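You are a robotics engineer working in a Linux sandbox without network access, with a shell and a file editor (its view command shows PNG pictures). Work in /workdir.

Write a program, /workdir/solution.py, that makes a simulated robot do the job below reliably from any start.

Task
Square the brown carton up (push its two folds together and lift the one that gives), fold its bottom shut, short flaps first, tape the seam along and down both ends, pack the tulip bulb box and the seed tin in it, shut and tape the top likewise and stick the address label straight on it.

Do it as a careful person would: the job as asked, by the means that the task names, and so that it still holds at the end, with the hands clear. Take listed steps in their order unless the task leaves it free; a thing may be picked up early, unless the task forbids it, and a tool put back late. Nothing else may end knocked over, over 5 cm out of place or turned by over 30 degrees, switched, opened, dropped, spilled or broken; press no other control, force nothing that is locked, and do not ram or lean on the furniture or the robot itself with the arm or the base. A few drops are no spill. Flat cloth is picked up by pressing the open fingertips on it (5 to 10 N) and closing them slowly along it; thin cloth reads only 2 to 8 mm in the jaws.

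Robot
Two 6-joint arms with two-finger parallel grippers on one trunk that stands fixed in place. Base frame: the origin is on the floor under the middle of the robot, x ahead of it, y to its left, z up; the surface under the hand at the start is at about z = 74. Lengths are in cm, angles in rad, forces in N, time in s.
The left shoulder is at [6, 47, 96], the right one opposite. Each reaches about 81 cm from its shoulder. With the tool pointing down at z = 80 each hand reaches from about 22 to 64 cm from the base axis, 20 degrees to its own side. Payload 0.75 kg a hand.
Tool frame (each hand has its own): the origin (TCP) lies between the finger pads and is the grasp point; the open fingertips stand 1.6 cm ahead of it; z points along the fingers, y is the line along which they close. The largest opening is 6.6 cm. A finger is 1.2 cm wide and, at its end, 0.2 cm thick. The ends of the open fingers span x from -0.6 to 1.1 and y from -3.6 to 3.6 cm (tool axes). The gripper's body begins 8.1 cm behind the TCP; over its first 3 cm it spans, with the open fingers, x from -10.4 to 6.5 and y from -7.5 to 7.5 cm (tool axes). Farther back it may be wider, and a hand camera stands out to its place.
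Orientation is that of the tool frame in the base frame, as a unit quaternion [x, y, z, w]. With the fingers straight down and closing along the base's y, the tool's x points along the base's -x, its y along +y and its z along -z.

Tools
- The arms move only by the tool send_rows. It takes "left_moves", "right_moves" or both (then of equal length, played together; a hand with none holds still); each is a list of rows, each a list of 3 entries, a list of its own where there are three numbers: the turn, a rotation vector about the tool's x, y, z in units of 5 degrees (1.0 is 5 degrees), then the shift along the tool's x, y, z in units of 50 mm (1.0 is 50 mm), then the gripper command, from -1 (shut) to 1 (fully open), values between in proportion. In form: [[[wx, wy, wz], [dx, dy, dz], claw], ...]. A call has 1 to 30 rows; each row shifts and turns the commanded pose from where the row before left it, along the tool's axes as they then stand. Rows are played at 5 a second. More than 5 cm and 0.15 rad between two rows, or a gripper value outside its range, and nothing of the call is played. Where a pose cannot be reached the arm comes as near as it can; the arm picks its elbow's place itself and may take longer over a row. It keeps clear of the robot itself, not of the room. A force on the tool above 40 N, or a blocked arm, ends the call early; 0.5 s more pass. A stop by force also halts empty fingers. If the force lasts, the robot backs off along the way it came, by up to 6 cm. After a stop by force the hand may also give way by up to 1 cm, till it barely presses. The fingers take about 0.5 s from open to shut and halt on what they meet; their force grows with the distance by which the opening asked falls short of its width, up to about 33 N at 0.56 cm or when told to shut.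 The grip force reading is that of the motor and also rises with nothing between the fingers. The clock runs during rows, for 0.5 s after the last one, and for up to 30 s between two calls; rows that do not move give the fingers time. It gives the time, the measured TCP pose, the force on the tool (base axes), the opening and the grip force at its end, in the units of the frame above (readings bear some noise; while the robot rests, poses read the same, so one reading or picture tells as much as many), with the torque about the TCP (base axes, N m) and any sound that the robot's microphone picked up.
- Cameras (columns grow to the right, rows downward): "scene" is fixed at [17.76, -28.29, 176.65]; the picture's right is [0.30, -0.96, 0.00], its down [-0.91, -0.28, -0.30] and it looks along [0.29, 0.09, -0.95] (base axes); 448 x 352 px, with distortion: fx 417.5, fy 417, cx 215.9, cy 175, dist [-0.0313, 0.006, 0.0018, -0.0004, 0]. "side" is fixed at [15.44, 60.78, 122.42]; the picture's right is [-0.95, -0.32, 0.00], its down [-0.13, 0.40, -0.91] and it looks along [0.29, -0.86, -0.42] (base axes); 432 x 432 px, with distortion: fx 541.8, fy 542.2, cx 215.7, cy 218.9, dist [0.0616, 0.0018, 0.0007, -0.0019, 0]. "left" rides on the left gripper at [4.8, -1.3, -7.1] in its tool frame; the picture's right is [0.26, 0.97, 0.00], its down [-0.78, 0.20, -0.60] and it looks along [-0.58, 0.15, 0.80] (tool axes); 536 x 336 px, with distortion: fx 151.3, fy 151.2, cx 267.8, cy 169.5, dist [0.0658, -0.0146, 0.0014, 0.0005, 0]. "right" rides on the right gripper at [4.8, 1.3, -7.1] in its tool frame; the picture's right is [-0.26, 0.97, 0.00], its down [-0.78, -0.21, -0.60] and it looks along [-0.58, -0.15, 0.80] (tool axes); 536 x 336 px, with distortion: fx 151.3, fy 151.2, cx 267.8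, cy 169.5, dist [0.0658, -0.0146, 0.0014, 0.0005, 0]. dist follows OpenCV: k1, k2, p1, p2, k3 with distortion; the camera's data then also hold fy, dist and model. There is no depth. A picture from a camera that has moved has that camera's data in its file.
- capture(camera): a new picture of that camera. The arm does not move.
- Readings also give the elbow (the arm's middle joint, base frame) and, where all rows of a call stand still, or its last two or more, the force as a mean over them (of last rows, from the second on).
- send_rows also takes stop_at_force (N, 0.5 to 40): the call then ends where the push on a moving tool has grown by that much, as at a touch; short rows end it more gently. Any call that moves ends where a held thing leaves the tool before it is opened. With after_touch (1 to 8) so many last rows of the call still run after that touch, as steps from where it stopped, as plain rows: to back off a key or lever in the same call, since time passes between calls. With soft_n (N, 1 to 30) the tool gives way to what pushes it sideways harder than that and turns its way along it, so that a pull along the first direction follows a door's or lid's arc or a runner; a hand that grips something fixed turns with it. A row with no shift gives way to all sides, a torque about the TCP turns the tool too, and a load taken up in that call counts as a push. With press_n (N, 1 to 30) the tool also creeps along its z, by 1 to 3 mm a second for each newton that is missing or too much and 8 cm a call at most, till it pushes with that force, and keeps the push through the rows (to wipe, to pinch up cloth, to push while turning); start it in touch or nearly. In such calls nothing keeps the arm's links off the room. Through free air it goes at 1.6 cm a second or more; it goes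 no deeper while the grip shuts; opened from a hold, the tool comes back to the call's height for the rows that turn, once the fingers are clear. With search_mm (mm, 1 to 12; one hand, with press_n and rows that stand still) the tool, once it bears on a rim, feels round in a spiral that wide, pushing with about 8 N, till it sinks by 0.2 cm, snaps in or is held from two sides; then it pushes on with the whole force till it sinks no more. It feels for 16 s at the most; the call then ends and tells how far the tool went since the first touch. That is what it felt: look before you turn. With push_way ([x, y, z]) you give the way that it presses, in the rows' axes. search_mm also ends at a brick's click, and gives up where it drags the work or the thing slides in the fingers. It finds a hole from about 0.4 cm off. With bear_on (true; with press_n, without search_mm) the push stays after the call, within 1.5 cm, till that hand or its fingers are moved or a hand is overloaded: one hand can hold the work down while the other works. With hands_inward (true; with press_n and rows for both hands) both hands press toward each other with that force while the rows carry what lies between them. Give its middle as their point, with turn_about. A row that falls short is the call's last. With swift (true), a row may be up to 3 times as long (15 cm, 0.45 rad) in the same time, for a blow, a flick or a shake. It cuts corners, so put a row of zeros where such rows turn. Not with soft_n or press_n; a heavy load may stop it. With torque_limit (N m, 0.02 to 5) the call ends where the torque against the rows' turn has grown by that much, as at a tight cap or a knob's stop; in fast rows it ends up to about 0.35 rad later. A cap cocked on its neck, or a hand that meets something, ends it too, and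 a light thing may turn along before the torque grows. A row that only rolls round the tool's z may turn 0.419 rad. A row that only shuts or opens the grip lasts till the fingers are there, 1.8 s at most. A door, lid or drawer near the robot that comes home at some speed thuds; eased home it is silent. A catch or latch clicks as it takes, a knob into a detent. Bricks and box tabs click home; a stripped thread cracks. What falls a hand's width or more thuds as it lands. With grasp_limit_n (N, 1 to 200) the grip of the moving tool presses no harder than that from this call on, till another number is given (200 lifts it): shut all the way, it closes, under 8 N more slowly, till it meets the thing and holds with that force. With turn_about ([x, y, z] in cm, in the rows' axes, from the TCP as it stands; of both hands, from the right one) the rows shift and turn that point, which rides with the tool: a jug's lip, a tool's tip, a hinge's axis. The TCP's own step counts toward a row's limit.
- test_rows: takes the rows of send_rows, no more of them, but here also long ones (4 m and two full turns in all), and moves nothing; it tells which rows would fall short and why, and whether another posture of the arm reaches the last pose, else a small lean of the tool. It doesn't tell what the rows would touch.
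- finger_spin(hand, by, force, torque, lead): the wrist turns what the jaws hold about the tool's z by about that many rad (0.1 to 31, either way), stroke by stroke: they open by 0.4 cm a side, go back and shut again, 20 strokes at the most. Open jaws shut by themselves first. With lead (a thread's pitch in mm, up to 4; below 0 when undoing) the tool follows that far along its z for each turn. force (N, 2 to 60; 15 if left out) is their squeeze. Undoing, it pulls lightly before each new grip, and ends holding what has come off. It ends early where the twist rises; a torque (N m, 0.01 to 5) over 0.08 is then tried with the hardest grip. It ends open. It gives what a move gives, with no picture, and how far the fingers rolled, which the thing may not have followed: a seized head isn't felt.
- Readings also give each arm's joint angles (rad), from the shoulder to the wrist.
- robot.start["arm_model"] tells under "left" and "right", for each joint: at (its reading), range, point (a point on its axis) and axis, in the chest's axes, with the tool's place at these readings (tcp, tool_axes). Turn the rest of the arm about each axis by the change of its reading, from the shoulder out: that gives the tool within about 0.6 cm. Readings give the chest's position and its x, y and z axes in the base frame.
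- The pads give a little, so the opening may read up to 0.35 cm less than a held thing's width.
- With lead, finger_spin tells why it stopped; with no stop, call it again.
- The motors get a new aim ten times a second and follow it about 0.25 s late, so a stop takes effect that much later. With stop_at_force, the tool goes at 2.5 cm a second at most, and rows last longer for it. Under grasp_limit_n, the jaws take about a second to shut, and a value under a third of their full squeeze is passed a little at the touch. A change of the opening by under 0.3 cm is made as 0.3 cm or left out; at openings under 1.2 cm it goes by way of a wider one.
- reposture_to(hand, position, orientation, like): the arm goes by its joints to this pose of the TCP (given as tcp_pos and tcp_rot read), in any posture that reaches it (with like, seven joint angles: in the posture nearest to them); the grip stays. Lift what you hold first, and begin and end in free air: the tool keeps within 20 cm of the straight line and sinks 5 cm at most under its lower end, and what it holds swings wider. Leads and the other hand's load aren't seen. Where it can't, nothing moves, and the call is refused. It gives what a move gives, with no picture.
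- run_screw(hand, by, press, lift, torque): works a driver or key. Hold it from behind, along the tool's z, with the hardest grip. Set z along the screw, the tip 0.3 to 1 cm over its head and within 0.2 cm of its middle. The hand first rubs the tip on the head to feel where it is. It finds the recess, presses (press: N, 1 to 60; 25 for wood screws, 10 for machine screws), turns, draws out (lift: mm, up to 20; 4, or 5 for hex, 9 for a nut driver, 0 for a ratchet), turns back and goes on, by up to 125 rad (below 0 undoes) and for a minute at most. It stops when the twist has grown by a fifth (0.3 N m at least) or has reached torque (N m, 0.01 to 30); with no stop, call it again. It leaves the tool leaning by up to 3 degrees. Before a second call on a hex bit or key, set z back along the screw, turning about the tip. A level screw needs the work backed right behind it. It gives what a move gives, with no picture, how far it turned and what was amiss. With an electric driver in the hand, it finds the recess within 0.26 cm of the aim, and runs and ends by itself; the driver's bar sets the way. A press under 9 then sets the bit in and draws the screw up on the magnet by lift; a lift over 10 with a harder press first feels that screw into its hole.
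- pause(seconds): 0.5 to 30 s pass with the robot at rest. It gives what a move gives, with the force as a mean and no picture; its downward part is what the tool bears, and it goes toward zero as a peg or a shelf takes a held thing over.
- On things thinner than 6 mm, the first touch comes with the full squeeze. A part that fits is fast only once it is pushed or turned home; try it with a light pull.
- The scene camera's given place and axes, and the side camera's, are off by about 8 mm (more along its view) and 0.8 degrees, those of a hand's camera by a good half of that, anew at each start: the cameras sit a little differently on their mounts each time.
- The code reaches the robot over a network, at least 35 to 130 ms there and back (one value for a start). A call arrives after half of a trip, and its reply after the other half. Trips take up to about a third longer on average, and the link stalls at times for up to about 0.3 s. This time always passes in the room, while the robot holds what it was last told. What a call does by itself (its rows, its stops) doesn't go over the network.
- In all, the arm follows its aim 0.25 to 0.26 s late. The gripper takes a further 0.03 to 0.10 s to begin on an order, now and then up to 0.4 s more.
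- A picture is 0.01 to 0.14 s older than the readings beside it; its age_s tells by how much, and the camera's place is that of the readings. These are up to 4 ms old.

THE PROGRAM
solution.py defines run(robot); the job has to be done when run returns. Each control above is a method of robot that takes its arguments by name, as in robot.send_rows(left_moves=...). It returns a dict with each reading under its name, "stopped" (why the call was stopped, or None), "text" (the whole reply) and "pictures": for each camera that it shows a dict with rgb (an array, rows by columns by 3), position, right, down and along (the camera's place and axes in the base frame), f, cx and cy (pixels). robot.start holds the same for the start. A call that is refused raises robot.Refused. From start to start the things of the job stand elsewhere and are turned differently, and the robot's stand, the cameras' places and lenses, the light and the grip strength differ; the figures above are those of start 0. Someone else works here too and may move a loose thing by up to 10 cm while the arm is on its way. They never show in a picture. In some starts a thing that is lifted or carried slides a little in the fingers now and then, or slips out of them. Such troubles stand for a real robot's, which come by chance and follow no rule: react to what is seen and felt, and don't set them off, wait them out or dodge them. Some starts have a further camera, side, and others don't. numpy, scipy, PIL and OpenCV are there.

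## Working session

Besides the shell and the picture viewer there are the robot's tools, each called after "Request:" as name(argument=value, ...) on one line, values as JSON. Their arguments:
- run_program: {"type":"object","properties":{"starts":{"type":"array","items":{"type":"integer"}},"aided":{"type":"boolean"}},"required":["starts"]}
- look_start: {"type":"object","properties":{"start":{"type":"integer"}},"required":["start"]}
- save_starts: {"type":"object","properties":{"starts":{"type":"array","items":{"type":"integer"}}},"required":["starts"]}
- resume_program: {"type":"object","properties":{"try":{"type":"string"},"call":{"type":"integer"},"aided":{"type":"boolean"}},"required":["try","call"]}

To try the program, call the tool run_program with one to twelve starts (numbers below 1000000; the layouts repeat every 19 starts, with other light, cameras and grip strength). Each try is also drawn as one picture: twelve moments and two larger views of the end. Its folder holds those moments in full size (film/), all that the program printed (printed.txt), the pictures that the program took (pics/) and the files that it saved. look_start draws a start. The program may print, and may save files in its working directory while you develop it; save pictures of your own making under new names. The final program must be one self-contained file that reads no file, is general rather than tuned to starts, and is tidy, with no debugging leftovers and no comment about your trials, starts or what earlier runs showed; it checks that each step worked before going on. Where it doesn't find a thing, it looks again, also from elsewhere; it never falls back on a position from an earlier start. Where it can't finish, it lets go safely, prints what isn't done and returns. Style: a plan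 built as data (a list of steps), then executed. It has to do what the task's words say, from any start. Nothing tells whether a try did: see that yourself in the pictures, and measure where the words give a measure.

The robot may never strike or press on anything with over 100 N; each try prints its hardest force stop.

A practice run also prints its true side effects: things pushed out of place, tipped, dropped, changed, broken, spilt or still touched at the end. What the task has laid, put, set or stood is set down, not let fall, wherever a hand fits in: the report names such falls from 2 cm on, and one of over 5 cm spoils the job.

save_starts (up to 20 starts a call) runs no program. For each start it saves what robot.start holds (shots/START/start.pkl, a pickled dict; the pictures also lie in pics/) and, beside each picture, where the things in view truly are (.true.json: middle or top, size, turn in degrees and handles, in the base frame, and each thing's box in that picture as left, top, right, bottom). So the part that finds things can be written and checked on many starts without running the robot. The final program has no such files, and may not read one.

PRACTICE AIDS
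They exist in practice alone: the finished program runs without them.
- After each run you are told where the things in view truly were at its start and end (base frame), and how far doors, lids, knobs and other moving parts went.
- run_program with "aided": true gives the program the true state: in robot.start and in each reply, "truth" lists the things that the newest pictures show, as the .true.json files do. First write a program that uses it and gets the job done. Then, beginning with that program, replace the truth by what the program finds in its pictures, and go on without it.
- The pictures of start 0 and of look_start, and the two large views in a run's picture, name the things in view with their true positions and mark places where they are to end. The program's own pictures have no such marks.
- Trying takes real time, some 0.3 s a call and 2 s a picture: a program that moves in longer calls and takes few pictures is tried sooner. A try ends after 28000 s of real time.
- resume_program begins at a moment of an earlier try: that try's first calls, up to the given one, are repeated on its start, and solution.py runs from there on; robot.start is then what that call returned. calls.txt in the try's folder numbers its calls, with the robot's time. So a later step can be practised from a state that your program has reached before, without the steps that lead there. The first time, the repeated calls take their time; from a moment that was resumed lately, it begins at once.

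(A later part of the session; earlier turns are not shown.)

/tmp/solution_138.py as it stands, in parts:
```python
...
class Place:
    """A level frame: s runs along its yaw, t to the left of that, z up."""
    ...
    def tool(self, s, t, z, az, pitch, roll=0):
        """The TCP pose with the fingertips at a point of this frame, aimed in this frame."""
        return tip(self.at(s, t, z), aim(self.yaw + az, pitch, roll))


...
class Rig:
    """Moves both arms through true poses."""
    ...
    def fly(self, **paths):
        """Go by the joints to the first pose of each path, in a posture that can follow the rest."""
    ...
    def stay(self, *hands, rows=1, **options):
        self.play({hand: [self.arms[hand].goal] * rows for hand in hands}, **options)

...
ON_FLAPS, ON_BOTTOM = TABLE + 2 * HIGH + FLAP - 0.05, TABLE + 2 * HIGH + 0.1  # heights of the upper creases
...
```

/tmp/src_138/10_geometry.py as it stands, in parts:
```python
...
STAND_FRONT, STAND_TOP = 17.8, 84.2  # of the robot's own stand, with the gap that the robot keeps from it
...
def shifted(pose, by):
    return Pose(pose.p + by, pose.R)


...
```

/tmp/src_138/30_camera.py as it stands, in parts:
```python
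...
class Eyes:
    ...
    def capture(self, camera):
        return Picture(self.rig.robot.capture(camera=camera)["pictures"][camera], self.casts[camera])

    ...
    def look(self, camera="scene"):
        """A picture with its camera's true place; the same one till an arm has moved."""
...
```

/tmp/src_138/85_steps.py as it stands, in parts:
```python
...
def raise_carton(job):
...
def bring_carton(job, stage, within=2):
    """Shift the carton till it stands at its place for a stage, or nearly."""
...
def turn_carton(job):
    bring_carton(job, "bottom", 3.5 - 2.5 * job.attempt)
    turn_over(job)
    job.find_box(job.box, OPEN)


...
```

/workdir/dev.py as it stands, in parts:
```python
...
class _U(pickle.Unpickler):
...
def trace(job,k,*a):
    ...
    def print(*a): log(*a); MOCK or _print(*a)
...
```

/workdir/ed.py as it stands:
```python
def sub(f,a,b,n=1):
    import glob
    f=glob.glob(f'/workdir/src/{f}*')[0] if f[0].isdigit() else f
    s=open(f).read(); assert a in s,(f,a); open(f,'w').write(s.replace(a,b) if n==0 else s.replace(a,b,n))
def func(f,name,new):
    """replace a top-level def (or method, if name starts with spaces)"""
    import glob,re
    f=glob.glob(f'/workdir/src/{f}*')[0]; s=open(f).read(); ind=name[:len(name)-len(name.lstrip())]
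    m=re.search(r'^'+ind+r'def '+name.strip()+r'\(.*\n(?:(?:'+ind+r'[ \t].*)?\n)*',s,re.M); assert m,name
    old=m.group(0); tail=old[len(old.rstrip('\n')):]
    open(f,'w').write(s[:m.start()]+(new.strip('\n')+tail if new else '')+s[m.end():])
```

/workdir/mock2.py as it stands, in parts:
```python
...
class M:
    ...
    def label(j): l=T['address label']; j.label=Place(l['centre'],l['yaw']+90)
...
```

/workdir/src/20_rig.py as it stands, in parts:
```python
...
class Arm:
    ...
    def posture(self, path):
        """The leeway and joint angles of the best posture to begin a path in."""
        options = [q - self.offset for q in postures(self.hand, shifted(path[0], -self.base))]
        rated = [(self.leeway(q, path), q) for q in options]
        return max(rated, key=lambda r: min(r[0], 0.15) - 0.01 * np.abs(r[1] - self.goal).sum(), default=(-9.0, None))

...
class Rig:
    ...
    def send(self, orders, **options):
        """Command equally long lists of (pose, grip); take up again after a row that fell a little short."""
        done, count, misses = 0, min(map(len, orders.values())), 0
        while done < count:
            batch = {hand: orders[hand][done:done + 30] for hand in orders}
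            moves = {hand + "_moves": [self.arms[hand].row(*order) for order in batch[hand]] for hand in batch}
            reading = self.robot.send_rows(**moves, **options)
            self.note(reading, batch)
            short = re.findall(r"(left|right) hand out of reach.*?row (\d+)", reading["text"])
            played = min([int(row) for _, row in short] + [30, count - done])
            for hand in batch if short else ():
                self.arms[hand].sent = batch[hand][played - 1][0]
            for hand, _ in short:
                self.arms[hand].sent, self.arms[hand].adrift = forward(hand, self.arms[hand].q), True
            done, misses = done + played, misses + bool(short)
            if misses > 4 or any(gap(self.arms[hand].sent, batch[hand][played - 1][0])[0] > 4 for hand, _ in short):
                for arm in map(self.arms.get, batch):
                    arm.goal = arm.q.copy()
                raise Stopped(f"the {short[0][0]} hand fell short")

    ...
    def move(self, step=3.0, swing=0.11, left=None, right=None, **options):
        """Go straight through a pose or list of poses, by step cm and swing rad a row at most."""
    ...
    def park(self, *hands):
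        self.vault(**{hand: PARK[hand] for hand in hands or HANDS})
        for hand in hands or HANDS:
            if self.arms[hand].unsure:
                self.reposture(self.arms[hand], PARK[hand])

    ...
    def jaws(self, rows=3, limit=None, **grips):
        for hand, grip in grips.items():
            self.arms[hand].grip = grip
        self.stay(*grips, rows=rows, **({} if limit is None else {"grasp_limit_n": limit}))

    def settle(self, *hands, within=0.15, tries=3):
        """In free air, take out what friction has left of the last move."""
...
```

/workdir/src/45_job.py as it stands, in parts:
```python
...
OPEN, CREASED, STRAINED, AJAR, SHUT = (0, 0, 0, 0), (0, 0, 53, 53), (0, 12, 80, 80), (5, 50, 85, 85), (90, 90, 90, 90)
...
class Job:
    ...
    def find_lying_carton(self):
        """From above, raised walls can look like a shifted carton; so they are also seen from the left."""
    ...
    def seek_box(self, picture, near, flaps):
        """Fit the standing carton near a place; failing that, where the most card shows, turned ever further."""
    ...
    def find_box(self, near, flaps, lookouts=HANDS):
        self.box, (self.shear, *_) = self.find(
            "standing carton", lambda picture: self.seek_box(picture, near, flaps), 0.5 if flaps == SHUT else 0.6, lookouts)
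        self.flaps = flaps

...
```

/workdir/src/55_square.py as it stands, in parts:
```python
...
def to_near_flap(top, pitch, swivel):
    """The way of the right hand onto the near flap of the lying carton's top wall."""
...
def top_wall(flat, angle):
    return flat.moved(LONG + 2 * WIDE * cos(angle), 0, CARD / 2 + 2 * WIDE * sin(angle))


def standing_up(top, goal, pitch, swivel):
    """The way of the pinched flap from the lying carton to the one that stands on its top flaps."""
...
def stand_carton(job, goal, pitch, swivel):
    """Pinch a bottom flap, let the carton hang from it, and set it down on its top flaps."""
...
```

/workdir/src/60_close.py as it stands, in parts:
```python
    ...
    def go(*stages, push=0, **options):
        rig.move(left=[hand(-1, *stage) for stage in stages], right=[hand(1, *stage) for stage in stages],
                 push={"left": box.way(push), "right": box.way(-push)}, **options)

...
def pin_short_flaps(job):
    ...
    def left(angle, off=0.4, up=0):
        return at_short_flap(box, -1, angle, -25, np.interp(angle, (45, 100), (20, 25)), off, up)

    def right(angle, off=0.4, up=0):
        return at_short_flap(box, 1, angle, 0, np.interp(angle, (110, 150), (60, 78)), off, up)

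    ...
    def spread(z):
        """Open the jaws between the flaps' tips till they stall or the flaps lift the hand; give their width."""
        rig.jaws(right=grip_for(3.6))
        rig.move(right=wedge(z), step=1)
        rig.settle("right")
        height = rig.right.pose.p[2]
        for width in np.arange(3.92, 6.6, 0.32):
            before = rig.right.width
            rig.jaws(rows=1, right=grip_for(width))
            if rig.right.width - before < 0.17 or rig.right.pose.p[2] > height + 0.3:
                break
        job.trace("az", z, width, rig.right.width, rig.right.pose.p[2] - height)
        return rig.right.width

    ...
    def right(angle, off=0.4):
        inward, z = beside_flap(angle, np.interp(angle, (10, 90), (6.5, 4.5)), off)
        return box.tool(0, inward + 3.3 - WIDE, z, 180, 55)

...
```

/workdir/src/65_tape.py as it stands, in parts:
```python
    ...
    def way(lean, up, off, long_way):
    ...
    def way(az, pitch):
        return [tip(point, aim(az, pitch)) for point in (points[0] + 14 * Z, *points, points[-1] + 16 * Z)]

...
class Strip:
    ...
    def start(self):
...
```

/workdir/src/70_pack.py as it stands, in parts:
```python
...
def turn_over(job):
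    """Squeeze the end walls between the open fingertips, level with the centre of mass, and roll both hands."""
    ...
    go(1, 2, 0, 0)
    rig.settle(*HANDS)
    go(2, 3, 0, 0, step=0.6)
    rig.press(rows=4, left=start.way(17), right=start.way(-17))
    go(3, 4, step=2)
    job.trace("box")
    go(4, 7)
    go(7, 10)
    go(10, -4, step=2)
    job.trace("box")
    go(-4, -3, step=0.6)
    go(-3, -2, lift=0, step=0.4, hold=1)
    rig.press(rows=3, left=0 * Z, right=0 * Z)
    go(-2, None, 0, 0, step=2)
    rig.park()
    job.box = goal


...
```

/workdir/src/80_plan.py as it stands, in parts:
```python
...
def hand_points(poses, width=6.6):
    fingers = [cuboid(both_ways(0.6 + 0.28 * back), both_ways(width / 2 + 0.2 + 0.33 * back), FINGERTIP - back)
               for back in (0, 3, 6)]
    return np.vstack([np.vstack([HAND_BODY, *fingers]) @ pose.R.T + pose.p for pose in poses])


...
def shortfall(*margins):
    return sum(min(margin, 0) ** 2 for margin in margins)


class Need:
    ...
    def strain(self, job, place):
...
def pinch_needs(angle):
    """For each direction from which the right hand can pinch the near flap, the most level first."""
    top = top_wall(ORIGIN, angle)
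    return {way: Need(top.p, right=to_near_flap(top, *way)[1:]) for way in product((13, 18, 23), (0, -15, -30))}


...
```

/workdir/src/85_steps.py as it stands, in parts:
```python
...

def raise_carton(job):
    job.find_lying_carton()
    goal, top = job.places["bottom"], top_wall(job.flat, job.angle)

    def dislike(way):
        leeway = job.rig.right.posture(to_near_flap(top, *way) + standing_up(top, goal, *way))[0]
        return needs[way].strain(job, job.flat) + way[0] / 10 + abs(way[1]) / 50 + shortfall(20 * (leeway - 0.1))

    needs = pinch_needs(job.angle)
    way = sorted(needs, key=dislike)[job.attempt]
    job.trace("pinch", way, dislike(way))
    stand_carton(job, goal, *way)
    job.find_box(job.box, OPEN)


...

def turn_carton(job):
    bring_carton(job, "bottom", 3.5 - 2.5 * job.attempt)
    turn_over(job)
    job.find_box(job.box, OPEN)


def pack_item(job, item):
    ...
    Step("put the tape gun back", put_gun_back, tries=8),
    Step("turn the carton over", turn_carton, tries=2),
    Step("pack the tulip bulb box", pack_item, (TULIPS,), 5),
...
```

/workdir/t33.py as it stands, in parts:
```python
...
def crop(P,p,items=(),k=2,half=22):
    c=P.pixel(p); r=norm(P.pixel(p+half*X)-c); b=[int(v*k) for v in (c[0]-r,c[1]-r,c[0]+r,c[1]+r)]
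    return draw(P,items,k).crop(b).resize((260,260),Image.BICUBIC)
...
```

```bash
cd /workdir && sed -n 462,478p runs/138_start241/calls.txt | tr '\n' ';'; cat > solution.py <<'E'
def run(robot):
    print(robot.start["text"][:1500])
    robot.capture(camera="scene")
E
```

```text
462 767.6 s capture;463 769.6 s send_rows;464 772.8 s reposture_to;465 776.7 s send_rows;466 777.9 s send_rows;467 779.5 s send_rows;468 780.4 s send_rows;469 781.2 s send_rows;470 782.1 s send_rows;471 782.9 s send_rows;472 783.7 s send_rows;473 784.6 s send_rows;474 785.4 s send_rows;475 786.2 s send_rows;476 787.1 s send_rows;477 787.9 s send_rows;478 788.8 s send_rows;
```

Request:
resume_program(try="138_start241", call=485)

```text
start 241: the program ran to its end; ended at 806 s after 1 calls; force stops 0; side effects: order carton right is still touched; order carton left is still touched; picture: runs/139_start241/film.png
truly, at the start (base frame, cm): brown carton middle [30.0, -22.0, 74.2], turned -90.0 degrees; tulip bulb box middle [24.3, -0.1, 77.5], turned -107.0 degrees; brown carton inside top [25.5, -22.0, 81.8], turned -90.0 degrees; seed tin middle [35.9, 10.0, 77.7], turned -171.0 degrees; address label middle [44.0, 1.5, 81.5], turned -90.0 degrees; label feeder middle [46.6, 1.5, 77.7], turned -90.0 degrees; brown carton back top flap middle [38.9, -37.0, 75.1], turned to 0.0 degrees (shut 90.0, open 0.0); brown carton left top flap middle [38.5, -19.0, 74.8], turned to 0.0 degrees (shut 90.0, open 0.0); brown carton left wall middle [30.0, -19.0, 74.8], turned to 2.0 degrees (shut 90.0, open 0.0); brown carton back wall middle [30.0, -37.0, 75.1], turned to 178.0 degrees (shut 90.0, open 0.0); brown carton right top flap middle [38.5, -40.0, 74.4],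 turned to -0.0 degrees (shut 90.0, open 0.0); brown carton right wall middle [30.0, -40.0, 74.4], turned to 2.0 degrees (shut 90.0, open 0.0); brown carton front top flap middle [38.9, -22.0, 74.2], turned to 0.0 degrees (shut 90.0, open 0.0); brown carton left bottom flap middle [21.5, -19.0, 74.8], turned to 0.0 degrees (shut 90.0, open 0.0); brown carton back bottom flap middle [21.1, -37.0, 75.1], turned to 0.0 degrees (shut 90.0, open 0.0); brown carton right bottom flap middle [21.5, -40.0, 74.4], turned to -0.0 degrees (shut 90.0, open 0.0)
truly, at the end (base frame, cm): brown carton middle [35.8, -5.9, 81.2], turned -88.0 degrees; tulip bulb box middle [45.9, 18.1, 77.5], turned -106.0 degrees; brown carton inside top [28.1, -6.0, 76.8], turned -88.0 degrees; seed tin middle [38.4, 25.6, 77.7], turned -171.0 degrees; address label middle [44.0, 1.5, 81.5], turned -90.0 degrees; brown carton left wall middle [27.8, 4.3, 81.6], turned to 88.6 degrees (shut 90.0, open 0.0); brown carton right wall middle [28.5, -17.0, 80.8], turned to 88.6 degrees (shut 90.0, open 0.0); brown carton right top flap middle [28.5, -17.3, 89.3], turned to 0.0 degrees (shut 90.0, open 0.0); brown carton left top flap middle [27.8, 4.1, 90.1], turned to -0.5 degrees (shut 90.0, open 0.0); brown carton left bottom flap middle [28.0, 0.7, 76.8], turned to 89.9 degrees (shut 90.0, open 0.0); brown carton right bottom flap middle [28.3, -13.1, 76.3], turned to 89.9 degrees (shut 90.0, open 0.0); brown carton front bottom flap middle [32.0, -5.9, 76.1], turned to 90.0 degrees (shut 90.0, open 0.0); brown carton back bottom flap middle [24.3, -6.5, 76.2], turned to 90.2 degrees (shut 90.0, open 0.0); brown carton back wall middle [20.5, -6.8, 81.2], turned to 91.4 degrees (shut 90.0, open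 0.0); brown carton front top flap middle [35.8, -6.2, 90.1], turned to 0.5 degrees (shut 90.0, open 0.0); brown carton back top flap middle [20.5, -7.1, 90.1], turned to 0.3 degrees (shut 90.0, open 0.0)
truly, parts that move: brown carton back top flap turns from 90 (shut) to 0 (open) degrees: 0 at the start, -1.7 to 1.9 on the way, 0.3 at the end; brown carton left top flap turns from 90 (shut) to 0 (open) degrees: 0 at the start, -0.5 to 2.1 on the way, -0.5 at the end; brown carton left wall turns from 90 (shut) to 0 (open) degrees: 2 at the start, 2 to 135 on the way, 88.6 at the end; brown carton back wall turns from 90 (shut) to 0 (open) degrees: 178 at the start, 45 to 178 on the way, 91.4 at the end; brown carton right top flap turns from 90 (shut) to 0 (open) degrees: -0 at the start, -0 to -0 on the way, 0 at the end; brown carton right wall turns from 90 (shut) to 0 (open) degrees: 2 at the start, 2 to 135 on the way, 88.6 at the end; brown carton front top flap turns from 90 (shut) to 0 (open) degrees: 0 at the start, -0.6 to 3.1 on the way, 0.5 at the end; brown carton left bottom flap turns from 90 (shut) to 0 (open) degrees: 0 at the start, 0 to 107.8 on the way, 89.9 at the end
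t: 805.5
left_tcp_pos: [26.61, 5.59, 82.37]
left_tcp_rot: [0.603, 0.502, -0.366, 0.5]
left_ft_force: [-3.1, 21.6, 3.5]
left_moment: [0.26, 0.05, -0.27]
left_gripper_width: 6.59
left_finger_force: 0.2
left_joint angles: [0.848, 0.649, 0.0, 2.276, -0.707, -1.168, -0.101]
left_elbow: [21.11, 29.79, 116.29]
left hand out of reach, approached as far as the arm can: row 1 (row 1: the arm would meet the robot's body; short by 0.4 cm and 0.0 rad)
right_tcp_pos: [30.02, -18.74, 82.87]
right_tcp_rot: [0.606, -0.54, -0.402, -0.424]
right_ft_force: [-1.2, -19.2, 1.7]
right_moment: [-0.25, -0.05, 0.37]
right_gripper_width: 6.59
right_finger_force: 0.1
right_joint angles: [0.363, 0.539, 0.0, 2.409, 1.834, 1.19, -3.03]
right_elbow: [25.2, -39.7, 118.69]
left joints allow a turn about the tool's z of: [0.0, 0.0]
right joints allow a turn about the tool's z of: [5.934, 0.0]
chest position: [0.01, 0.0, 96.01]
chest axes: [[1.0, 0.0, 0.0], [0.0, 1.0, 0.0], [0.0, 0.0, 1.0]]
```

```bash
cd /workdir && cp /tmp/solution_138.py solution.py; sed -n 1,137p src/80_plan.py; grep -h -o "out of reach.*" runs/13[0-7]*/log.txt 2>/dev/null | sed -E 's/[0-9]+/N/g' | sort | uniq -c | sort -rn | head
```

```text
# ---------------------------------------------------------------- finding room for each stage

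HAND_BODY = np.vstack([cuboid((-1.3, 1.3), np.linspace(-7.5, 7.5, 5), (-9.8, -7.5)),
                       cuboid((-10.6, -6), (-2.3, 0, 2.3), (-14, -10)),
                       cuboid(6.5, (-2, 2), -8.3), cuboid(5.3, (-2, 2), -7.2),
                       cuboid((-2.5, 2.5), (-3, 3), (-22, -18, -14))])


def hand_points(poses, width=6.6):
    fingers = [cuboid(both_ways(0.6 + 0.28 * back), both_ways(width / 2 + 0.2 + 0.33 * back), FINGERTIP - back)
               for back in (0, 3, 6)]
    return np.vstack([np.vstack([HAND_BODY, *fingers]) @ pose.R.T + pose.p for pose in poses])


def sheet(s, t, z):
    """Points all over a level rectangle with these ends."""
    return cuboid(*[np.linspace(*ends, int(abs(ends[1] - ends[0]) / 3.5) + 2) for ends in (s, t)], z)


def shortfall(*margins):
    return sum(min(margin, 0) ** 2 for margin in margins)


class Need:
    """What a stage needs, in the carton's frame: free room, table underfoot, and hands in reach."""

    def __init__(self, room, feet=None, width=6.6, taping=False, **poses):
        self.room = np.vstack([room, *[hand_points(path, width) for path in poses.values()]])
        self.feet, self.taping, self.poses = feet, taping, poses

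    def strain(self, job, place):
        points = place.world(self.room) + Z
        points = points[points[:, 2] < TABLE + 16]
        gaps = vec(*[block.distance(points).min(initial=9) for block in job.fixtures(not self.taping)])
        margins = [*2 * (gaps - 1.5), *5 * (gaps - 0.9)]
        for hand, path in self.poses.items():
            path = [place.pose(pose) for pose in path]
            reach = [stretch(hand, pose) for pose in path]
            joints = vec(PARK[hand], *[q - job.rig.arms[hand].offset for pose in path for q in postures(hand, pose)])
            margins += [58.5 - max(reach), 5 * (60 - max(reach)), (min(reach) - 20) / 2,
                        15 * (np.abs(joints[:, 4]).min() - 0.25), 30 * (JOINT_HIGH[1] - 0.07 - joints[:, 1].max())]
        if self.feet is not None:
            margins.append(job.inland(place.world(self.feet)).min() / 2)
        return shortfall(*margins)


@cache
def lying_needs():
    """For sliding the flat carton, for cracking it, for raising its walls, and for leaning them over."""
    across = both_ways(HIGH + FLAP - 1)
    feet, body = cuboid((0, 2 * LONG), both_ways(HIGH + 4), 0), sheet((1, FLAT - 1), across, 0.5)
    leaning = np.vstack([sheet((-z, 2 * LONG), both_ways(HIGH + FLAP + 0.5), z) for z in (0, 4, 7.5, 11)])
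    stops = [behind_left_fold(ORIGIN, s, 0, angle) for s, angle in product((-3, 0), (0, 100))]
    return (Need(body),
            Need(body, feet, 0, left=[at_left_fold(ORIGIN, s, 0) for s in (1, -2)],
                 right=[at_right_fold(ORIGIN, 1, z) for z in (0, 10)]),
            Need(body, left=stops, right=[shifted(astride_fold(ORIGIN, 15, 0), 2.2 * X)]),
            Need(leaning, feet, left=stops, right=[astride_fold(ORIGIN, 135)]))


@cache
def pinch_needs(angle):
    """For each direction from which the right hand can pinch the near flap, the most level first."""
    top = top_wall(ORIGIN, angle)
    return {way: Need(top.p, right=to_near_flap(top, *way)[1:]) for way in product((13, 18, 23), (0, -15, -30))}


@cache
def standing_needs(level):
    """With the upper creases at level: for setting the carton down, for folding its flaps, and for taping them."""
    low, turned, slack = TABLE - level, *((0, 2) if level == ON_FLAPS else (180, 1))
    body = sheet(both_ways(LONG + slack), both_ways(WIDE + slack), (low + 2, low + 5))
    feet = cuboid(both_ways(LONG + 2 * slack - 4), both_ways(WIDE + 2 * slack - 4), 0)
    left, right = ([at_ends(ORIGIN.moved(z=-HIGH - 1.3 * cos(turned)), way * turned, 3, turned / 10, 15 * way)[hand]
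                    for way in (1, -1)]
                   for hand in HANDS)
    stages = (-15, 3, -5), (-15, -5, 0), (13, -4.5, -90), (17, -3, -42)
    gun = np.vstack([GUN_BODY, cuboid((22, 24.7), 2, (-3, 0, 3))])
    return (Need(body, feet, left=left, right=right + [ORIGIN.tool(0, WIDE, 5, 90, 87, -90)] * (level == ON_FLAPS)),
            Need(Z, left=[at_short_flap(ORIGIN, -1, 100, -25, 25), at_far_flap(ORIGIN, 90), across_seam(ORIGIN)]),
            Need(np.vstack([gun @ pose.R.T + pose.p for pose in (gun_over(ORIGIN, *stage) for stage in stages)]), taping=True,
                 right=[with_gun(held_pose(*HELD), ORIGIN, *stage) for stage in stages]))


def standing_place(job, level, needs, distance, slew):
    """A free place at about that distance from the left shoulder, with the seam pointing to it within slew."""
    rated = []
    for az, farther, yaw in product(range(-76, -51), (-6, -4.5, -3, -2, -1, 0, 1, 2), range(-slew, 13, 4)):
        place = Place((*(SHOULDER["left"] + (distance + farther) * heading(az))[:2], level), az + yaw)
        dislike = ((az + 61) / 10) ** 2 + (farther / (1.5 if farther > 0 else 4)) ** 2 + (1.2 * yaw / slew) ** 2
        rated.append((sum(need.strain(job, place) for need in needs) + dislike, place))
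    return min(rated, key=lambda r: r[0])[1]


def best_shift(job, flat, leaning, pinches):
    """The strain and the shift of the best place, right of flat, to lean the walls over and pinch the flap."""
    return min((leaning.strain(job, flat.moved(shift)) + shift / 15
                + min(need.strain(job, flat.moved(shift)) + (pitch - 13) / 10 for (pitch, _), need in pinches.items()), shift)
               for shift in (0, 4, 8, 12))


def opening_strain(job, flat):
    """How ill suited a place is for opening the carton; the right arm pushes hard only on a line near its shoulder."""
    _, cracking, raising, _ = lying_needs()
    return (cracking.strain(job, flat) + raising.strain(job, flat)
            + shortfall((18 - abs(flat.yaw + 88)) / 4, (40 + flat.local(SHOULDER["right"])[1]) / 3))


def lying_strain(job, flat):
    return opening_strain(job, flat) + best_shift(job, flat, lying_needs()[-1], pinch_needs(85))[0]


def lying_place(job):
    """Where to square the carton: where it lies, unless there is too little room or reach there."""
    start, sliding = job.flat, lying_needs()[0]

    def effort(place):
        return norm(place.at(FLAT / 2) - start.at(FLAT / 2)) / 10 + abs(place.yaw - start.yaw) / 8 + (place is not start)

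    places = [start] + [Place((x, y, TABLE), start.yaw + yaw) for x, y, yaw in
                        product(range(26, 51, 2), range(-18, 7, 2), range(-24, 25, 6))]
    places.sort(key=lambda place: effort(place) + opening_strain(job, place))
    return min(places[:60], key=lambda place: effort(place) + lying_strain(job, place)
               + sum(sliding.strain(job, start.toward(place, share)) for share in (0.3, 0.6)))


def label_grips(job):
    """Azimuths and pitches of the left fingers at the label, each with the room that it needs and its drawback."""
    grips = []
    for az, pitch in product((-20, -30, -10, -40), (12, 20, 28, 34)):
        way = to_label(job.label, az, pitch)
        room = hand_points(way[1:6], 3.3)
        grips.append((az, pitch, room, ((az + 15) / 15) ** 2 + (pitch - 12) / 8 + shortfall(
            2 * (STAND.distance(room).min() - 0.7), 20 * (job.rig.left.posture(way + to_carton(job.box, az)[:2])[0] - 0.1))))
    return grips
      2 out of reach, approached as far as the arm can: row N (row N: the arm would meet the robot's body; short by N.N cm and N.N rad)"] ]
```

```bash
cd /workdir && cat mk.py; cat ma.sh; cat e.py; grep -n "places" dev.py | head; grep -h "places" runs/137_start222/log.txt runs/136*/log.txt | cut -c1-260 | head -14; grep -l "out of reach" runs/1[23]*/log.txt
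```

```text
# mk.py EXP [N... | RUN:CK] : build solution.py from src/*.py + dev.py + EXP; dry-run it
import sys,glob,base64,subprocess,os
s=''.join(open(f).read() for f in sorted(glob.glob('src/[0-8]*.py')))+open('dev.py').read(); a=sys.argv[2:]
if a and ':' in a[0]:
    r,c=a[0].split(':'); d=(glob.glob(f'runs/{r}') or glob.glob(f'runs/{int(r):03d}_*'))[0]
    s+=f"SAVED={base64.b64encode(open(f'{d}/ck_{c}.bin','rb').read())!r}\n"
    print(os.path.basename(d),[l for l in open(d+'/log.txt') if f'== {c} ' in l][-1:]); a=[str(int(d.split('start')[-1])%19)]
open('solution.py','w').write(s+open(sys.argv[1]).read())
if a: subprocess.run(['python3','mock2.py',*a])
#!/bin/bash
export OMP_NUM_THREADS=1 OPENBLAS_NUM_THREADS=1
python3 mock2.py 0 1 2 3 4 5 6 7 8 9 > /tmp/m1.txt 2>&1 &
python3 mock2.py 10 11 12 13 14 15 16 17 18 > /tmp/m2.txt 2>&1; wait; cat /tmp/m1.txt /tmp/m2.txt | sed "s/'//g; s/leaflet \[.*\]))\]//; s/calls //; s/rows //"
TRACE={'tube','box','gun','label'}
def run(robot):
    go(robot)
39:    job.rig.robot=Proxy(robot,old['n']); job.rig.robot.all={**old['all'],**job.rig.robot.all}; job.rig.robot.last=old['last']; job.rig.heard=''; job.__dict__.setdefault('holding',False); job.places.setdefault('gun',job.gun); [a.__dict__.setdefault('unsure',False) for a in job.rig.arms.values()]; return job
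88:    if k=='places': log('   places',{n:pl(p) for n,p in job.places.items()},'from',pl(job.flat),'leaflet',[(pl(b.place),b.half.round()) for b in job.leaflet[:1]]); return
   places {'gun': '(26.5,-63.6,14)', 'flat': '(32.0,-10.0,-77)', 'bottom': '(30.9,-14.7,-76)', 'packing': '(28.7,-6.4,-87)', 'top': '(31.6,-13.3,-79)'} from (30.1,-10.9,-89) leaflet [('(69.2,-29.3,84)', array([27., 14.,  2.]))]
   places {'gun': '(41.3,-60.7,-7)', 'flat': '(38.0,-10.0,-94)', 'bottom': '(38.7,-12.0,-61)', 'packing': '(37.3,-3.0,-66)', 'top': '(39.3,-10.6,-60)'} from (44.1,-11.2,-94) leaflet [('(76.6,-40.0,90)', array([26.,  8.,  2.]))]
   places {'gun': '(30.9,-54.4,-1)', 'flat': '(34.0,-6.0,-92)', 'bottom': '(34.1,-13.3,-69)', 'packing': '(31.9,-6.0,-80)', 'top': '(34.7,-11.9,-72)'} from (37.1,-9.7,-80) leaflet [('(75.2,-30.0,90)', array([25., 10.,  2.]))]
   places {'gun': '(39.2,-52.2,25)', 'flat': '(38.1,1.1,-97)', 'bottom': '(37.2,-11.7,-62)', 'packing': '(37.3,-3.0,-66)', 'top': '(39.3,-10.6,-60)'} from (38.1,1.1,-97) leaflet [('(76.0,-30.8,90)', array([28.,  9.,  2.]))]
   places {'gun': '(29.4,-56.4,-3)', 'flat': '(34.0,-4.0,-82)', 'bottom': '(37.2,-11.7,-62)', 'packing': '(34.6,-4.6,-73)', 'top': '(39.3,-10.6,-60)'} from (35.4,-10.7,-82) leaflet [('(73.5,-20.6,90)', array([26., 12.,  2.]))]
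   places {'gun': '(29.0,-56.6,-1)', 'flat': '(34.0,-4.0,-81)', 'bottom': '(37.2,-11.7,-62)', 'packing': '(34.6,-4.6,-73)', 'top': '(36.8,-10.8,-66)'} from (37.4,-9.5,-81) leaflet [('(74.2,-31.6,90)', array([25., 11.,  2.]))]
   places {'gun': '(31.5,-52.4,8)', 'flat': '(36.0,0.0,-80)', 'bottom': '(37.2,-11.7,-62)', 'packing': '(37.3,-3.0,-66)', 'top': '(37.8,-10.3,-65)'} from (28.1,-3.3,-74) leaflet [('(74.0,-29.6,90)', array([26., 11.,  2.]))]
   places {'gun': '(30.8,-68.0,9)', 'flat': '(34.0,-12.0,-90)', 'bottom': '(34.1,-13.3,-69)', 'packing': '(32.8,-5.6,-79)', 'top': '(33.3,-11.5,-77)'} from (35.1,-16.2,-90) leaflet [('(73.2,-45.2,0)', array([12., 27.,  2.]))]
   places {'gun': '(26.4,-63.3,12)', 'flat': '(32.0,-10.0,-77)', 'bottom': '(30.9,-14.7,-76)', 'packing': '(29.1,-7.3,-87)', 'top': '(31.6,-13.3,-79)'} from (30.3,-11.0,-89) leaflet [('(70.9,-35.9,90)', array([25., 14.,  2.]))]
   places {'gun': '(36.1,-50.1,-4)', 'flat': '(42.0,0.0,-103)', 'bottom': '(37.2,-11.7,-62)', 'packing': '(37.3,-3.0,-66)', 'top': '(39.3,-10.6,-60)'} from (45.3,-0.8,-109) leaflet [('(76.2,-31.2,90)', array([24.,  9.,  2.]))]
   places {'gun': '(29.6,-56.2,11)', 'flat': '(44.0,-2.0,-90)', 'bottom': '(37.2,-11.7,-62)', 'packing': '(28.5,-8.6,-88)', 'top': '(37.8,-10.3,-65)'} from (25.7,-2.0,-66) leaflet [('(71.9,-24.2,90)', array([26., 13.,  2.]))]
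runs/122_start108/log.txt
runs/122_start113/log.txt
runs/122_start116/log.txt
runs/126_start102/log.txt
runs/128_start137/log.txt
runs/128_start142/log.txt
runs/128_start143/log.txt
runs/129_start165/log.txt
runs/129_start169/log.txt
runs/137_start189/log.txt
runs/137_start192/log.txt
```

```bash
cd /workdir && cat > /tmp/p.py <<'E'
from ed import *
sub('20','''            done, misses = done + played, misses + bool(short)
''','''            slight = re.findall(r"short by 0\\.\\d cm and 0\\.0", reading["text"])
            done, misses = done + played, misses + (len(short) > len(slight))
''')
sub('70','''    go(10, -4, step=2)
    job.trace("box")
''','''    go(10, -4, step=2)
    job.trace("box")
    job.box, job.flaps = goal, OPEN
    overlap = STAND_FRONT + 0.2 - hand_points([rig.left.sent])[:, 0].min()  # the squeeze is commanded toward the stand
    paths["left"][-4:] = [shifted(pose, np.clip(overlap, 0, 1.5) * X) for pose in paths["left"][-4:]]
    job.trace("az", overlap)
''')
sub('70','''    go(-2, None, 0, 0, step=2)
    rig.park()
    job.box = goal
''','''    go(-2, None, 0, 0, step=2)
    rig.park()
''')
func('85','turn_carton','''def turn_carton(job):
    if job.flaps == SHUT:
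        bring_carton(job, "bottom", 3.5 if job.attempt == 0 else 1)
        turn_over(job)
    job.find_box(job.box, OPEN)
''')
sub('85','turn_carton, tries=2','turn_carton, tries=3')
sub('55','''    rig.settle("right")
    rig.move(right=way[-2], step=0.7, hold=1, push={"right": 0 * Z})
    rig.jaws(right=0)
    rig.move(right=way[-1])
    rig.park()
    job.box = goal
''','''    rig.settle("right")
    job.box = goal
    rig.move(right=way[-2], step=0.7, hold=1, push={"right": 0 * Z})
    rig.jaws(right=0)
    rig.move(right=way[-1])
    rig.park()
''')
func('85','raise_carton','''def raise_carton(job):
    if not job.box:
        job.find_lying_carton()
        stand_carton(job, job.places["bottom"], *pinch_ways(job)[job.attempt])
    job.find_box(job.box, OPEN)
''')
sub('80','''@cache
def standing_needs(level):''','''def pinch_ways(job):
    """The directions for pinching the near flap and standing the carton up, the best first."""
    needs, top = pinch_needs(job.angle), top_wall(job.flat, job.angle)

    def dislike(way):
        leeway = job.rig.right.posture(to_near_flap(top, *way) + standing_up(top, job.places["bottom"], *way))[0]
        return needs[way].strain(job, job.flat) + way[0] / 10 + abs(way[1]) / 50 + shortfall(20 * (leeway - 0.1))

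    return sorted(needs, key=dislike)


@cache
def standing_needs(level):''')
E
PYTHONPATH=. python3 /tmp/p.py; diff -r /tmp/src_138 src; python3 mk.py e.py 13 2; grep -n "out of reach" runs/137_start189/log.txt runs/137_start192/log.txt | cut -c1-330
```

```text
diff -r /tmp/src_138/20_rig.py src/20_rig.py
142c142,143
<             done, misses = done + played, misses + bool(short)
---
>             slight = re.findall(r"short by 0\.\d cm and 0\.0", reading["text"])
>             done, misses = done + played, misses + (len(short) > len(slight))
diff -r /tmp/src_138/70_pack.py src/70_pack.py
48a49,52
>     job.box, job.flaps = goal, OPEN
>     overlap = STAND_FRONT + 0.2 - hand_points([rig.left.sent])[:, 0].min()  # the squeeze is commanded toward the stand
>     paths["left"][-4:] = [shifted(pose, np.clip(overlap, 0, 1.5) * X) for pose in paths["left"][-4:]]
>     job.trace("az", overlap)
54d57
<     job.box = goal
diff -r /tmp/src_138/85_steps.py src/85_steps.py
167,168c167,169
<     bring_carton(job, "bottom", 3.5 - 2.5 * job.attempt)
<     turn_over(job)
---
>     if job.flaps == SHUT:
>         bring_carton(job, "bottom", 3.5 if job.attempt == 0 else 1)
>         turn_over(job)
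233c234
<     Step("turn the carton over", turn_carton, tries=2),
---
>     Step("turn the carton over", turn_carton, tries=3),
13 calls 435 rows 3126 17s {'7.stand_carton r room2': 0.0, '7.stand_carton r mount': -1.7, '19.stroke l room1': 0.02, '20.shift_hold l room1': 0.01, '22.shift_hold l room1': 0.01}
2 calls 447 rows 3216 16s {'25.take_label l stand': 0.4}
runs/137_start189/log.txt:155:  [ 390 ["left hand out of reach, approached as far as the arm can: row 1 (row 1: the arm would meet the robot's body; short by 0.4 cm and 0.0 rad)"] ]
runs/137_start192/log.txt:148:  [ 376 ["left hand out of reach, approached as far as the arm can: row 2 (row 2: the arm would meet the robot's body; short by 0.4 cm and 0.0 rad)"] ]Traceback (most recent call last):
  File "/tmp/p.py", line 28, in <module>
    sub('55','''    rig.settle("right")
    ~~~^^^^^^^^^^^^^^^^^^^^^^^^^^^^^^^^
        rig.move(right=way[-2], step=0.7, hold=1, push={"right": 0 * Z})
        ^^^^^^^^^^^^^^^^^^^^^^^^^^^^^^^^^^^^^^^^^^^^^^^^^^^^^^^^^^^^^^^^
    ...<9 lines>...
        rig.park()
        ^^^^^^^^^^
    ''')
    ^^^^
  File "/workdir/ed.py", line 4, in sub
    s=open(f).read(); assert a in s,(f,a); open(f,'w').write(s.replace(a,b) if n==0 else s.replace(a,b,n))
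                             ^^^^^^
AssertionError: ('/workdir/src/55_square.py', '    rig.settle("right")\n    rig.move(right=way[-2], step=0.7, hold=1, push={"right": 0 * Z})\n    rig.jaws(right=0)\n    rig.move(right=way[-1])\n    rig.park()\n    job.box = goal\n')
```

```bash
cd /workdir && tail -22 src/55_square.py; grep -n "^== \|out of reach" runs/137_start189/log.txt | grep -B1 -A1 "out of" | cut -c1-120;  grep -n "^== \|out of reach" runs/137_start192/log.txt | grep -B1 -A1 "out of" | cut -c1-120; grep places runs/137_start189/log.txt runs/137_start192/log.txt | cut -c1-220
```

```text
def stand_carton(job, goal, pitch, swivel):
    """Pinch a bottom flap, let the carton hang from it, and set it down on its top flaps."""
    rig, top = job.rig, top_wall(job.flat, job.angle)
    approach, way = to_near_flap(top, pitch, swivel), standing_up(top, goal, pitch, swivel)
    rig.right.grip = 1
    rig.fly(right=approach + way)
    rig.move(right=approach[1])
    rig.settle("right")
    rig.move(right=approach[2:], step=1.5)
    for limit in (15, 200):
        if rig.right.width > 0.8:
            rig.jaws(rows=6, limit=limit, right=-1)
    job.trace("hands")
    rig.move(right=way[:-2], push={"right": 0.9 * Z})
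    rig.settle("right")
    rig.move(right=way[-2], step=0.7, hold=1, push={"right": 0 * Z})
    job.trace("hands")
    rig.jaws(right=0)
    rig.move(right=way[-1])
    rig.park()
    job.box = goal
150:== 14 call 382 t 602
155:  [ 390 ["left hand out of reach, approached as far as the arm can: row 1 (row 1: the arm would meet the robot's bod
163:== 15 call 409 t 651
143:== 14 call 368 t 580
148:  [ 376 ["left hand out of reach, approached as far as the arm can: row 2 (row 2: the arm would meet the robot's bod
156:== 15 call 394 t 628
runs/137_start189/log.txt:   places {'gun': '(39.3,-52.0,12)', 'flat': '(38.0,-2.0,-91)', 'bottom': '(37.2,-11.7,-62)', 'packing': '(37.3,-3.0,-66)', 'top': '(39.3,-10.6,-60)'} from (46.5,-3.1,-91) leaflet [('(77.4,-16.1
runs/137_start192/log.txt:   places {'gun': '(30.9,-54.1,-3)', 'flat': '(32.0,-8.0,-92)', 'bottom': '(34.1,-13.3,-69)', 'packing': '(31.9,-6.0,-80)', 'top': '(34.7,-11.9,-72)'} from (37.0,-9.7,-80) leaflet [('(75.1,-31.0
```

```bash
cd /workdir && cat > /tmp/p.py <<'E'
from ed import *
sub('55','''    rig.settle("right")
    rig.move(right=way[-2], step=0.7''','''    rig.settle("right")
    job.box = goal
    rig.move(right=way[-2], step=0.7''')
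sub('55','''    rig.move(right=way[-1])
    rig.park()
    job.box = goal
''','''    rig.move(right=way[-1])
    rig.park()
''')
func('85','raise_carton','''def raise_carton(job):
    if not job.box:
        job.find_lying_carton()
        stand_carton(job, job.places["bottom"], *pinch_ways(job)[job.attempt])
    job.find_box(job.box, OPEN)
''')
E
echo
```

```text
(no output)
```

```bash
cd /workdir && cat > /tmp/p.py <<'E'
from ed import *
sub('55','''    rig.settle("right")
    rig.move(right=way[-2], step=0.7''','''    rig.settle("right")
    job.box = goal
    rig.move(right=way[-2], step=0.7''')
sub('55','''    rig.move(right=way[-1])
    rig.park()
    job.box = goal
''','''    rig.move(right=way[-1])
    rig.park()
''')
func('85','raise_carton','''def raise_carton(job):
    if not job.box or job.seek_box(job.eyes.look(), job.box, OPEN)[-1] < 0.6:
        job.find_lying_carton()
        stand_carton(job, job.places["bottom"], *pinch_ways(job)[job.attempt])
    job.find_box(job.box, OPEN)
''')
sub('80','''@cache
def standing_needs(level):''','''def pinch_ways(job):
    """The directions for pinching the near flap and standing the carton up, the best first."""
    needs, top = pinch_needs(job.angle), top_wall(job.flat, job.angle)

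    def dislike(way):
        leeway = job.rig.right.posture(to_near_flap(top, *way) + standing_up(top, job.places["bottom"], *way))[0]
        return needs[way].strain(job, job.flat) + way[0] / 10 + abs(way[1]) / 50 + shortfall(20 * (leeway - 0.1))

    return sorted(needs, key=dislike)


@cache
def standing_needs(level):''')
E
PYTHONPATH=. python3 /tmp/p.py; python3 mk.py e.py 13 2
```

```text
13 calls 435 rows 3126 17s {'7.stand_carton r room2': 0.0, '7.stand_carton r mount': -1.7, '19.stroke l room1': 0.02, '20.shift_hold l room1': 0.01, '22.shift_hold l room1': 0.01}
2 calls 447 rows 3216 17s {'25.take_label l stand': 0.4}
```

```bash
cd /workdir && cat > t90.py <<'E'
import sys,glob,json,numpy as np
from PIL import Image
run=sys.argv[1]; ims=[]
for d in sorted(glob.glob(f'runs/{run}_start*')):
    fs=sorted(glob.glob(d+'/pics/*_scene.png'),key=lambda f:int(f.split('/')[-1].split('_')[0]))
    im=Image.open(fs[-1]).convert('RGB'); a=np.asarray(im).astype(float)+12; l=np.log(a)
    m=(l[...,0]-l[...,1]>0.1)&(l[...,1]-l[...,2]>0.25); m[:,290:]=0
    from scipy import ndimage
    lab,n=ndimage.label(ndimage.binary_opening(m,iterations=2)); k=1+np.argmax(np.bincount(lab.ravel())[1:]); y,x=ndimage.center_of_mass(lab==k)
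    ims.append(im.crop((int(x-65),int(y-65),int(x+65),int(y+65))).resize((300,300),Image.BICUBIC)); print(d,end=' ')
W=Image.new('RGB',(1200,300*((len(ims)+3)//4)))
for i,im in enumerate(ims): W.paste(im,(300*(i%4),300*(i//4)))
W.save('v/a.png')
E
python3 t90.py 138
```

```text
runs/138_start230 runs/138_start232 runs/138_start234 runs/138_start236 runs/138_start238 runs/138_start239 runs/138_start241 runs/138_start243 runs/138_start244 runs/138_start245 runs/138_start247 runs/138_start248 
```

View /workdir/v/a.png

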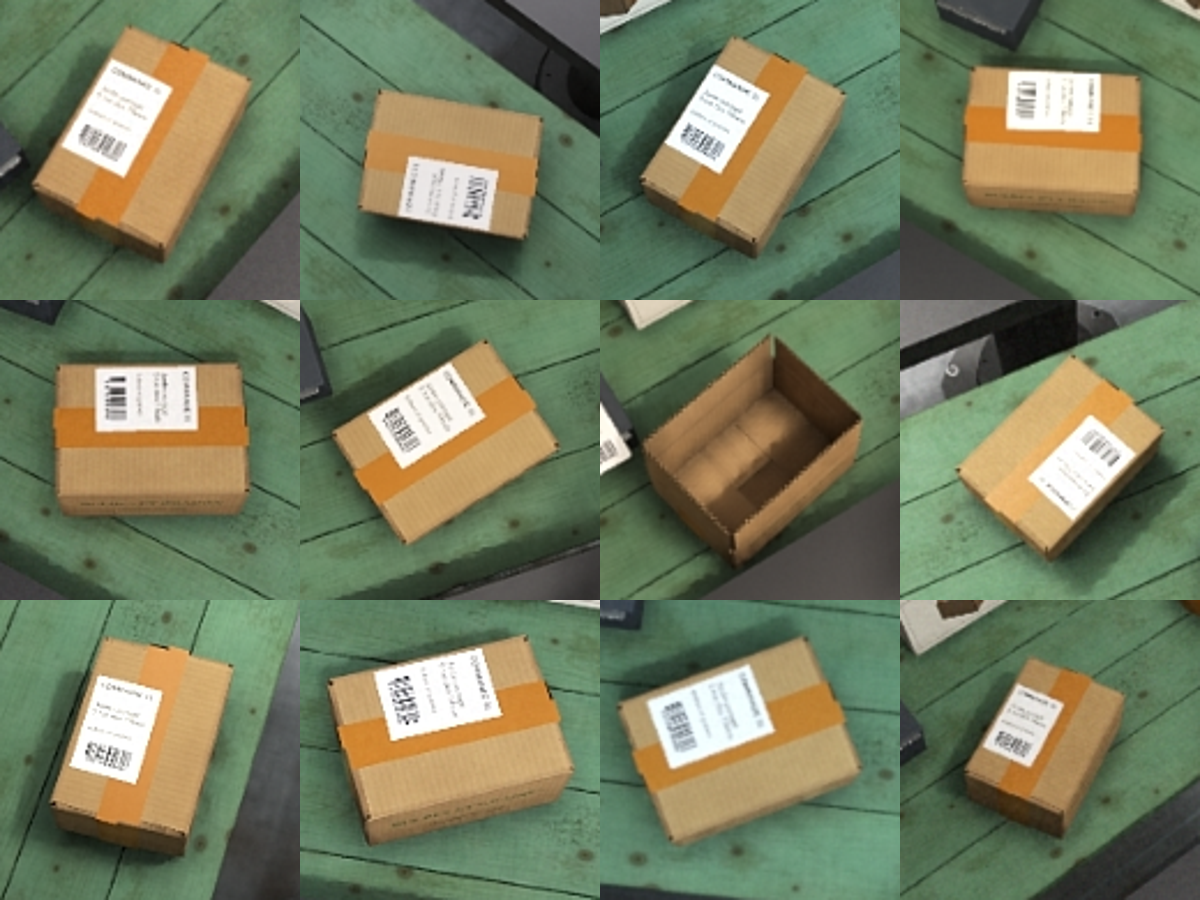

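```bash
cd /workdir; sed -n 1,100p src/75_label.py
```

```text
# ---------------------------------------------------------------- the label

PINCHED = 1.8 - LABEL[0] / 2  # where the label is held, from its middle
LABEL_SIDE = 3.4  # how far beyond the seam its middle goes


def at_label(label, az, back=0, z=0, pitch=12):
    """The fingers come at the label's end from az, and pitch about that edge so as not to twist it."""
    return tip(label.at(PINCHED, 0, z) - back * heading(label.yaw + az),
               turn(label.way(0, 1), pitch) @ aim(label.yaw + az, 0, 90))


def to_label(label, az, pitch):
    """The way of the left hand onto the label's free end, and up with it."""
    back = 0.6 + 2.6 / cos(az) - 1.65 * sin(pitch)
    return [at_label(label, az, back, 14, pitch), at_label(label, az, back, 0, pitch),
            *[at_label(label.moved(s), az, 0, z, pitch) for s, z in ((0, 0), (-1.5, 1.5), (-3.2, 4), (-4.6, 9), (-5.5, 15))]]


def to_carton(box, az):
    """The way down onto the carton with the label, and on to the steepest pitch that is needed there."""
    return [at_label(box.moved(t=LABEL_SIDE), az, 0, *stage) for stage in ((12, 15), (8, 15), (0.8, 31), (1.2, 38))]


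def take_label(job, az, pitch):
    """Pinch the end that overhangs the feeder, peel the label off and bring it over the carton."""
    rig, path, onward = job.rig, to_label(job.label, az, pitch), to_carton(job.box, az)
    job.label_skew, rig.left.grip = az, 0
    rig.fly(left=path + onward)
    rig.move(left=path[1])
    rig.settle("left")
    rig.move(left=path[2], step=1)
    rig.settle("left")
    rig.jaws(rows=5, limit=200, left=-1)
    rig.move(left=path[3:], step=1)
    rig.move(left=onward[:2])
    rig.settle("left")
    job.trace("label")


def lay_label(job, goal):
    """Lower the label onto the carton, anew where it is seen to lie askew; give the place that was aimed at."""
    rig, az, place = job.rig, job.label_skew, goal
    for last in (False, False, True):
        rig.move(left=[at_label(place, az, 0, *stage) for stage in ((3, 22), (0.7, 31))], step=0.8, hold=1)
        job.trace("label")
        seen, _, match = locate([job.eyes.look()], label_shape, goal.moved(z=0.4))
        job.report("label", seen, (), match, None)
        if last or match < 0.5 or abs(seen.yaw - goal.yaw) < 4.5 and abs(goal.local(seen.p)[1]) < 1:
            return place
        rig.move(left=at_label(place, az, 0, 7, 15), step=1.2)
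        place = goal.moved(*seen.local(place.p)[:2], 0, place.yaw - seen.yaw)
        rig.move(left=at_label(place, az, 0, 7, 15))
        rig.settle("left")


def stick_label(job):
    """Lay the label on the far half of the top. The right fingers dab it down, and hold the carton while the left ones peel off."""
    rig, goal = job.rig, job.box.moved(t=LABEL_SIDE)

    def left(back, z, pitch):
        return at_label(place.moved(-back), job.label_skew, 0, z, pitch)

    def right(s, z):
        return goal.tool(s, 0, z, 180, 76 if s > 6 else 65)

    def dab(s, force=12):
        rig.move(right=[shifted(rig.right.target, 1.2 * Z), right(s, 1.5)], push={"right": 0 * Z})
        rig.move(right=right(s, 0.4), step=0.6)
        rig.press(right=-force * Z)

    rig.right.grip = grip_for(4.2)
    rig.fly(right=[right(14, 14), right(8, 0), right(-5, 0)])
    place = lay_label(job, goal)
    rig.move(right=right(4.7, 3))
    rig.settle("right")
    for s in (4.7, 2.2, -0.3):
        dab(s)
    dab(8, 16)
    job.trace("label")
    anchor = rig.right.pose.p
    peel = best_way(rig.left, ([left(0.3, 1.2, pitch), left(4, 1.2, pitch), left(9, 3, 35), left(14, 14, 30)]
                               for pitch in (56, 50, 44, 38)), True)
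    for _ in range(3):
        rig.move(left=peel[0], grip={"left": grip_for(1.5)}, swing=0.07, hold=1)
        job.trace("label")
        rig.move(left=peel[1], step=0.5)
        job.trace("label")
        job.trace("az", norm(rig.right.pose.p - anchor), deg(np.arcsin(peel[0].R[2, 2])))
        if norm(rig.right.pose.p - anchor) < 1:
            break
    rig.move(left=peel[2:], step=2)
    for s in (-2.6, -4.9):
        dab(s)
    rig.move(right=[right(-4.9, 3), right(5, 14)], push={"right": 0 * Z})
    rig.park()
    job.trace("label")
```

```bash
cd /workdir && PYTHONPATH=. python3 -c "
from ed import *
sub('75','LABEL_SIDE = 3.4','LABEL_SIDE = 3.2')"; for s in 247 232 234 238 239 243 245 230 236 244 248; do echo -n "$s:$(ls runs/138_start$s/pics | grep -c side) "; done; cat > solution.py <<'E'
def run(robot):
    for camera in robot.start["pictures"].keys() | {"left", "right", "side"}:
        try: robot.capture(camera=camera)
        except Exception as e: print(camera, e)
E
```

```text
247:2 232:2 234:2 238:2 239:2 243:2 245:2 230:2 236:2 244:2 248:2 
```

```bash
cd /workdir && cp /tmp/solution_138.py solution.py; cat >> solution.py <<'E'


def run(robot):
    rig = Rig(robot)
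    robot.capture(camera="side")
    box = Place((39.0, -10.1, ON_BOTTOM), -63)
    rig.fly(left=box.tool(-22, 0, 8, 0, 55), right=box.tool(22, 0, 8, 180, 55))
    rig.stay("left", "right", rows=3)
    for camera in ("left", "right"):
        robot.capture(camera=camera)
    rig.park()
E
```

```text
(no output)
```

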